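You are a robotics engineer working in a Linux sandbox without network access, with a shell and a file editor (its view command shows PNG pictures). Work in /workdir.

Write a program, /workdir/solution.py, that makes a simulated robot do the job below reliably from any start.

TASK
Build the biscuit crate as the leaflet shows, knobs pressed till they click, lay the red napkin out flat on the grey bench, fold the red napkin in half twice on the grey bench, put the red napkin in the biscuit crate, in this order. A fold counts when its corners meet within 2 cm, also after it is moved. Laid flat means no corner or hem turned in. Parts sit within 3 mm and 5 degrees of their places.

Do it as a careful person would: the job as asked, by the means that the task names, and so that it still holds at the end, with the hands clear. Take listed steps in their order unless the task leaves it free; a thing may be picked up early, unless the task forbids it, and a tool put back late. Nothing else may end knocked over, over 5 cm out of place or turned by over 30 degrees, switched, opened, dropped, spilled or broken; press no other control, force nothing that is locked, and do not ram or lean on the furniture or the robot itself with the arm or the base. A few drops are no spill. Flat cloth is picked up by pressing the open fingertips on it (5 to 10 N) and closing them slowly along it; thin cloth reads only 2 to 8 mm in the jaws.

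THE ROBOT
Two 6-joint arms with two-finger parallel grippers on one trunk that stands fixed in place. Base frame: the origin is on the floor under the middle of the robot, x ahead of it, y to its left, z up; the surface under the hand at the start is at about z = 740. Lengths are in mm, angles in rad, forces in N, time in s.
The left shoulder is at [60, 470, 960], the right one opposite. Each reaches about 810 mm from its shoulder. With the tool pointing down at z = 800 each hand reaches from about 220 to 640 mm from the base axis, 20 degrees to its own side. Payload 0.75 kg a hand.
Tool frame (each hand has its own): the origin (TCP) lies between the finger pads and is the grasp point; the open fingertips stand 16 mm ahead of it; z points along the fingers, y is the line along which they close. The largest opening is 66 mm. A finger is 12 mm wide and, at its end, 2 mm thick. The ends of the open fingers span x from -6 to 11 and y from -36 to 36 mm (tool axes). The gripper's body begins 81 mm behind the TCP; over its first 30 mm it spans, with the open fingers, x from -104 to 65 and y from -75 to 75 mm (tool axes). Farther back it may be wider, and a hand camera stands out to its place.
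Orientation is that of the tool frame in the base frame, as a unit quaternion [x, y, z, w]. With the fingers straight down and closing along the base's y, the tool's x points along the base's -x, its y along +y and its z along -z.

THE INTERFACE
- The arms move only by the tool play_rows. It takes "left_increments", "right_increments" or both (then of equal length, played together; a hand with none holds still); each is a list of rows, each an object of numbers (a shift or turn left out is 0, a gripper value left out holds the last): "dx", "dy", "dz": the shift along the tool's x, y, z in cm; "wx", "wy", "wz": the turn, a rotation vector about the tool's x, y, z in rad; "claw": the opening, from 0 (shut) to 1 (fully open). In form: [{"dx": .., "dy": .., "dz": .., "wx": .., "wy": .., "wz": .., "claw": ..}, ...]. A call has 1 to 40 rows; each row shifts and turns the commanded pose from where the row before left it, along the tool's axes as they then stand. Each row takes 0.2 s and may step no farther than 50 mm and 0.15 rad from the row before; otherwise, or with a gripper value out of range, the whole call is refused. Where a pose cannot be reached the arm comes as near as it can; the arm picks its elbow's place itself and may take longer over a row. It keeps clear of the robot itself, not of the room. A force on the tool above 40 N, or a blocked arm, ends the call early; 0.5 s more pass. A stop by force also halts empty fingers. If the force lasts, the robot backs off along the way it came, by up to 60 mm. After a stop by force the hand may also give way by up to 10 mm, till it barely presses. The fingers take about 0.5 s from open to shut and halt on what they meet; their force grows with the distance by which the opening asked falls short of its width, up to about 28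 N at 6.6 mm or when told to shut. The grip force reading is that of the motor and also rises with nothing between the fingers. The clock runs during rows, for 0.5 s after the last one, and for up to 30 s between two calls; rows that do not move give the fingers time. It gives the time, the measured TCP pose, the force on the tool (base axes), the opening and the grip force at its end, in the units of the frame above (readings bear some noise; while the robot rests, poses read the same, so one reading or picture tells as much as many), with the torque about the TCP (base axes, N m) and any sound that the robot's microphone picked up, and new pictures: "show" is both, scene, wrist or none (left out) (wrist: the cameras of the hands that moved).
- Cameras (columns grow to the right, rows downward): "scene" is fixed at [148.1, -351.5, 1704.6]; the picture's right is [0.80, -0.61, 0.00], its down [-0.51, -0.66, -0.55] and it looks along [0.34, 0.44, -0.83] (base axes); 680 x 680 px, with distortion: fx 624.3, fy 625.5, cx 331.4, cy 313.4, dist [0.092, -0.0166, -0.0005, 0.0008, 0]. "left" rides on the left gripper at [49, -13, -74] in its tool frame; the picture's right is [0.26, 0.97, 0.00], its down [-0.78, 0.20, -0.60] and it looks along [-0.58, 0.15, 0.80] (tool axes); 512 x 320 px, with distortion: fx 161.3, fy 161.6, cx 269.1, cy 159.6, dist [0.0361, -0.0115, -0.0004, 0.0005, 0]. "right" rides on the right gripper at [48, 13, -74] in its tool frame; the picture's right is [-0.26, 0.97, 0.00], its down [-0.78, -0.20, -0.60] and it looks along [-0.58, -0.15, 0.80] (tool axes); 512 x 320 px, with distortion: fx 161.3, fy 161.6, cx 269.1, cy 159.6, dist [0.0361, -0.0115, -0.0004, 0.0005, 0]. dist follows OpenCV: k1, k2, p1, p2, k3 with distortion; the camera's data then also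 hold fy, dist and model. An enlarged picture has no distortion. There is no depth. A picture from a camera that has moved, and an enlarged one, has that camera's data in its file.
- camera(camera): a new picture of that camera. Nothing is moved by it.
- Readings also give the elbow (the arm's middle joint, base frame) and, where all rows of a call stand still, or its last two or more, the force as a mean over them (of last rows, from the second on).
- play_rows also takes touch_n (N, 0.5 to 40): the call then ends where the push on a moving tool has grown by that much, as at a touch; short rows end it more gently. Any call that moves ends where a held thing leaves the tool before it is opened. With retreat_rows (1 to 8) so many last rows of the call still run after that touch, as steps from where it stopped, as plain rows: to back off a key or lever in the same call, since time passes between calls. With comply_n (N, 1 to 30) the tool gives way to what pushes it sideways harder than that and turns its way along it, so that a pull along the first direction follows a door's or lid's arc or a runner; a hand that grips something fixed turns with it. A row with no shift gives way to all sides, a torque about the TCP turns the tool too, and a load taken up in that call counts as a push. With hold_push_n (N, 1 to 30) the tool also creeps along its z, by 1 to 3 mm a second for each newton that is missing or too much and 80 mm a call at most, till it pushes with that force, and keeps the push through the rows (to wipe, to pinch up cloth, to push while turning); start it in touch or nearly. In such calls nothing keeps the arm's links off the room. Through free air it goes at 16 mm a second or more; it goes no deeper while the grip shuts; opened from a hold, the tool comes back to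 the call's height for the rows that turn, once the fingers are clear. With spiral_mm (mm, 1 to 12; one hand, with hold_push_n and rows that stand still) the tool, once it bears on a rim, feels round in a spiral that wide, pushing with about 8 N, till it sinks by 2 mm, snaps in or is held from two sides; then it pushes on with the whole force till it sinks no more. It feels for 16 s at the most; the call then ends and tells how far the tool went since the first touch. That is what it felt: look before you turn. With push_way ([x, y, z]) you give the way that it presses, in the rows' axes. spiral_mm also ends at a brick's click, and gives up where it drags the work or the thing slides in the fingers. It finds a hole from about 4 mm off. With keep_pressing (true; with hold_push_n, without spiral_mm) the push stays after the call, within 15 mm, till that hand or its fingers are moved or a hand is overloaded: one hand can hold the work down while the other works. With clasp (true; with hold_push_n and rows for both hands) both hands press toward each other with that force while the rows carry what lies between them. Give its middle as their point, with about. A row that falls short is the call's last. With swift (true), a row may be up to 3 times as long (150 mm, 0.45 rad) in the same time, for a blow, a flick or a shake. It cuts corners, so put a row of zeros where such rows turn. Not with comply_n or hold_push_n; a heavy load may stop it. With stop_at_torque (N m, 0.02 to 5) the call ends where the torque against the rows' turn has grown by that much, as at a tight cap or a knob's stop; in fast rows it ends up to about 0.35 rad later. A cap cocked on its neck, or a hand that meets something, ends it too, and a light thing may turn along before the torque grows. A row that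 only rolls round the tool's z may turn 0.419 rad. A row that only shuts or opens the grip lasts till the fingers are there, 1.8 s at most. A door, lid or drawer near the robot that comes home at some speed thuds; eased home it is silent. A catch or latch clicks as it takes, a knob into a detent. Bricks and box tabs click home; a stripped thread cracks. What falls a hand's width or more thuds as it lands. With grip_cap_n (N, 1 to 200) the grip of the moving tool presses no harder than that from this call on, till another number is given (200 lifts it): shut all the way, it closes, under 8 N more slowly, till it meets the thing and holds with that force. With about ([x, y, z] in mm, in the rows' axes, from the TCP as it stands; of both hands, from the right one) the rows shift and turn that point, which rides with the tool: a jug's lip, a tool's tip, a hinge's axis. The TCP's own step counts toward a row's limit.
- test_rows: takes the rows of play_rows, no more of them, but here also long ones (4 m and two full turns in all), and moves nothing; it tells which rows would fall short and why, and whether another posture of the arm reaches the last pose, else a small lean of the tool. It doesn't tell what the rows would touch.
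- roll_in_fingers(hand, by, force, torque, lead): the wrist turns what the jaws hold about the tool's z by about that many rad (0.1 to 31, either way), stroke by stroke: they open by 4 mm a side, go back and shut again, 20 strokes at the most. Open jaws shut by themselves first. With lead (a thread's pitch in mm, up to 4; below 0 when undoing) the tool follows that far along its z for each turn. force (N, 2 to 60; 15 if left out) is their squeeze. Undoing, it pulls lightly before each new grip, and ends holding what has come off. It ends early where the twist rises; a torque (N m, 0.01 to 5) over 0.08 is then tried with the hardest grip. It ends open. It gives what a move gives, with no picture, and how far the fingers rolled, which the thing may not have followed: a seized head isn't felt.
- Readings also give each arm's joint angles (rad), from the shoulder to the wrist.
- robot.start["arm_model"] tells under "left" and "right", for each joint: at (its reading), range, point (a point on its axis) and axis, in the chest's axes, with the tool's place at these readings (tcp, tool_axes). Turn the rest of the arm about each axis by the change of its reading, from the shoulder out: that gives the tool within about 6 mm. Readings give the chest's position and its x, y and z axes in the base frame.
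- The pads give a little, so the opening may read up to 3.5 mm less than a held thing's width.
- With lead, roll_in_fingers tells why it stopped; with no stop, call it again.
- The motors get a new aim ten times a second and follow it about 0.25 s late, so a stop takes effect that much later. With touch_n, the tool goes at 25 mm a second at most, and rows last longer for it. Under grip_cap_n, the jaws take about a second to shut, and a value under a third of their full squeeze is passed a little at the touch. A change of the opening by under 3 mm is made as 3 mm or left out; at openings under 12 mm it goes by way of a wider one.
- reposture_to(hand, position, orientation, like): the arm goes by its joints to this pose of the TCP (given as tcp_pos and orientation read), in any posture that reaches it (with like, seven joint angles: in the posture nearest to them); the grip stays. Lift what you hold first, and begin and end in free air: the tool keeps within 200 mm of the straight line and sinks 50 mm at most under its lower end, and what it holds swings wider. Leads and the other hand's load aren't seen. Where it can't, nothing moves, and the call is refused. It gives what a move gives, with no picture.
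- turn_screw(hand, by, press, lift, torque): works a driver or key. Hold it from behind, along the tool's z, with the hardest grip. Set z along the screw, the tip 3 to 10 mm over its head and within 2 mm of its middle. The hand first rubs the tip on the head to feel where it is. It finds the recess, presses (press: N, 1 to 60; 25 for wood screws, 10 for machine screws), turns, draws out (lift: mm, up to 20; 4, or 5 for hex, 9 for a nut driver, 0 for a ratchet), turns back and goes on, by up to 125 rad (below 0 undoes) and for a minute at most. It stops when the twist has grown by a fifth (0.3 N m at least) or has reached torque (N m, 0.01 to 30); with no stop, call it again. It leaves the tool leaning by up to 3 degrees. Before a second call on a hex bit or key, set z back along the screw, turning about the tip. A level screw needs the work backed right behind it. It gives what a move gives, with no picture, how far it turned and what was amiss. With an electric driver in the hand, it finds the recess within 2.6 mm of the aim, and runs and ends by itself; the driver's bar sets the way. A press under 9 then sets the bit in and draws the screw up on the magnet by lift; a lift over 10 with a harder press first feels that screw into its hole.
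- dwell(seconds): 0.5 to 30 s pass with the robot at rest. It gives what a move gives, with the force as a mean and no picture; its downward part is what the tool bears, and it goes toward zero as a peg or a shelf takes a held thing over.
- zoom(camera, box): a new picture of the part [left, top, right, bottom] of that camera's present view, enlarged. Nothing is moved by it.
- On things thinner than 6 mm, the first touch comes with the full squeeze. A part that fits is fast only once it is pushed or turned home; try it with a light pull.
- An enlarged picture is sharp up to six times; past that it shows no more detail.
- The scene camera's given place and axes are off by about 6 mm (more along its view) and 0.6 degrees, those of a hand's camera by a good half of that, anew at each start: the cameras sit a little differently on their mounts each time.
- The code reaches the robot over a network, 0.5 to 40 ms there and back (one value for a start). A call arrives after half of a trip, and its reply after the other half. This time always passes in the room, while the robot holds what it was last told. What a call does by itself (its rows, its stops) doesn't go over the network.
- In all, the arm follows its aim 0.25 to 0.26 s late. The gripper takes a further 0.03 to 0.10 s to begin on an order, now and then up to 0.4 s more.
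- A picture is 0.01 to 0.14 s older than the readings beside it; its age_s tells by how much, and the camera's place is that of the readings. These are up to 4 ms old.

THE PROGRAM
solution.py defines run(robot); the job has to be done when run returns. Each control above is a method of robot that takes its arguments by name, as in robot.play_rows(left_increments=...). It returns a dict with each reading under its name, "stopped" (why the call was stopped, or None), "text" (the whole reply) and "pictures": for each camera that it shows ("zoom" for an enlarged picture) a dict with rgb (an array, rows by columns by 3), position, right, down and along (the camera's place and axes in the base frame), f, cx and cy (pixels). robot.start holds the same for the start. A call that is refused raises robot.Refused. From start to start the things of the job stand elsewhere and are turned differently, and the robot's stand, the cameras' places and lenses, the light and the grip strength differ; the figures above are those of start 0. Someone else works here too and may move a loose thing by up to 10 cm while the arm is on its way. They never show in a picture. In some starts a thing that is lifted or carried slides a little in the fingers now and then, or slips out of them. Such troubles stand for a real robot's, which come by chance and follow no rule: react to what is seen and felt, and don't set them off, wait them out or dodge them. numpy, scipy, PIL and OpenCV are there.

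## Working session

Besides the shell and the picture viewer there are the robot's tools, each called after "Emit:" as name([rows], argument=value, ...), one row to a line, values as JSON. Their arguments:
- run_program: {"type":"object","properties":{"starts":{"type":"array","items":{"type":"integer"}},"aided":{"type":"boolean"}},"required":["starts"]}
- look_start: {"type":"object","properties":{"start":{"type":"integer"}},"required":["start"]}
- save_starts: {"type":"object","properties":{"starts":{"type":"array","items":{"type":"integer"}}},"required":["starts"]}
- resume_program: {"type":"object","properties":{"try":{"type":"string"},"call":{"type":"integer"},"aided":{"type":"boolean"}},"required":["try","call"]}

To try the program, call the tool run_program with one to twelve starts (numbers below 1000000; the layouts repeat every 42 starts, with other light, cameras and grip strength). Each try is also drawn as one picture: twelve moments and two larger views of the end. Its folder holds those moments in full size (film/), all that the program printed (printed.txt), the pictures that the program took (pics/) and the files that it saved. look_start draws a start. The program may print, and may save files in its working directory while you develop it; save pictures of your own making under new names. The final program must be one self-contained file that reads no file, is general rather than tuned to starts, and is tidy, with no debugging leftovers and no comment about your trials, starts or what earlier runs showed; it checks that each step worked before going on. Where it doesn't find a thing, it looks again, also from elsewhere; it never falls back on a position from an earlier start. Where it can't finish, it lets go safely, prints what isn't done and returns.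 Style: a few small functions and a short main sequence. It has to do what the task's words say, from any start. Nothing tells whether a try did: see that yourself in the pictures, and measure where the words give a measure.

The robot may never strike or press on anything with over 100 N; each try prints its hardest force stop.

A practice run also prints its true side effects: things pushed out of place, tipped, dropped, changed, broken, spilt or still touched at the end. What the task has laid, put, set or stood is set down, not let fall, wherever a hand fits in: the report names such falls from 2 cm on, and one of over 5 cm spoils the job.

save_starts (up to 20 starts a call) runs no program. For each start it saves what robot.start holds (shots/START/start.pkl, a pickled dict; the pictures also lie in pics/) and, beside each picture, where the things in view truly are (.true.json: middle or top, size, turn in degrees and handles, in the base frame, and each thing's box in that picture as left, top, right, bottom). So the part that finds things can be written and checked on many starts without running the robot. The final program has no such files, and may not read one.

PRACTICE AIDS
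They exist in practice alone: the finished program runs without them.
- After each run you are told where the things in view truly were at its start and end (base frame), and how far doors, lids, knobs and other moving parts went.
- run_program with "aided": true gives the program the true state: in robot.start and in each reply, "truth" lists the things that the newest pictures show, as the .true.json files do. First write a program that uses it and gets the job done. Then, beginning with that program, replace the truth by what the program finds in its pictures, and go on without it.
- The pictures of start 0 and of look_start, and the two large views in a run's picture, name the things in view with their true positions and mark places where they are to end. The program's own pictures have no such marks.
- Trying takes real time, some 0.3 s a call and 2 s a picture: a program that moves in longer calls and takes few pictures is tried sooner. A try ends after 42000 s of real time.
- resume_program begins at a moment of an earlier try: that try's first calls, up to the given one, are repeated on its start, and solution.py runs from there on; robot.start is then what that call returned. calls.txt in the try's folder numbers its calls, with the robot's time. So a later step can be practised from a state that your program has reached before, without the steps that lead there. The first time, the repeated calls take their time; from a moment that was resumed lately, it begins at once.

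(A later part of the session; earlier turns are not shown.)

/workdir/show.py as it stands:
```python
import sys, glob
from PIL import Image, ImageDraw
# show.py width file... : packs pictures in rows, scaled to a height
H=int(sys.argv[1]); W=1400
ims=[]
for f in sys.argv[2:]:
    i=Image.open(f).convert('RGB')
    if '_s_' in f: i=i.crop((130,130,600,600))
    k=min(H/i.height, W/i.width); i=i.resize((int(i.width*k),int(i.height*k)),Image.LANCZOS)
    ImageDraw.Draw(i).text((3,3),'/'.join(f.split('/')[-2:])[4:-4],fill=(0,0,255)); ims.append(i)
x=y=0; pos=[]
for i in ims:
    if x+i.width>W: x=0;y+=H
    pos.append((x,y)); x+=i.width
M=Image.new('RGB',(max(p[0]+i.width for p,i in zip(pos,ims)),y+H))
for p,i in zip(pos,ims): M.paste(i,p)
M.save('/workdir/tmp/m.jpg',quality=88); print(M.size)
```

View /workdir/tmp/m.jpg

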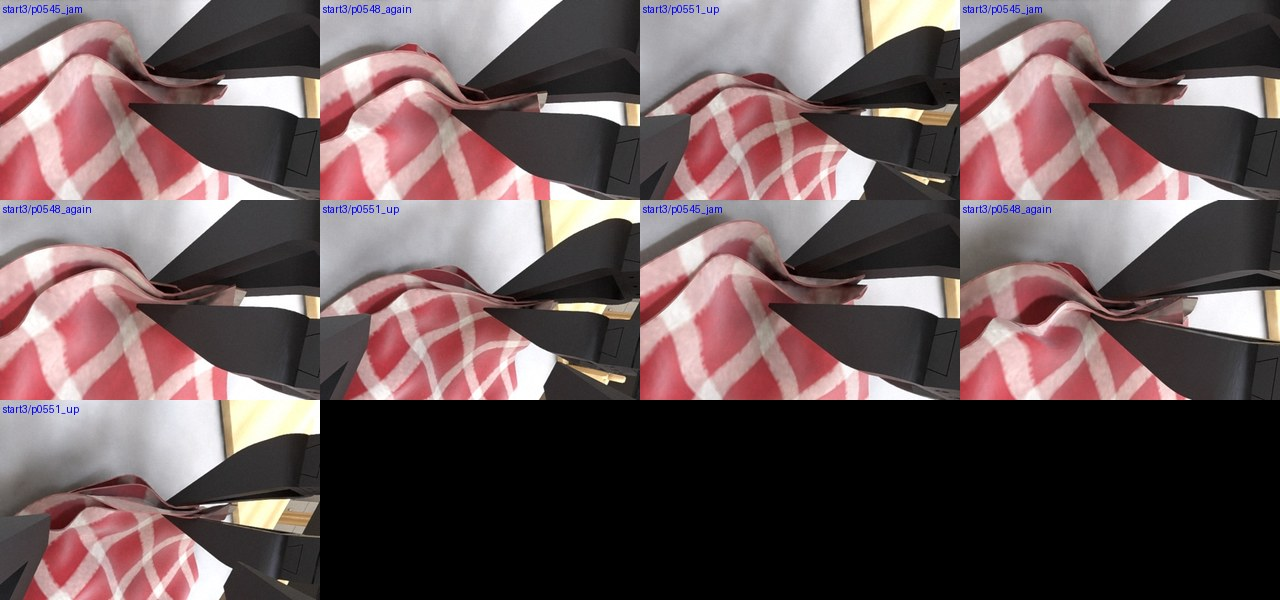

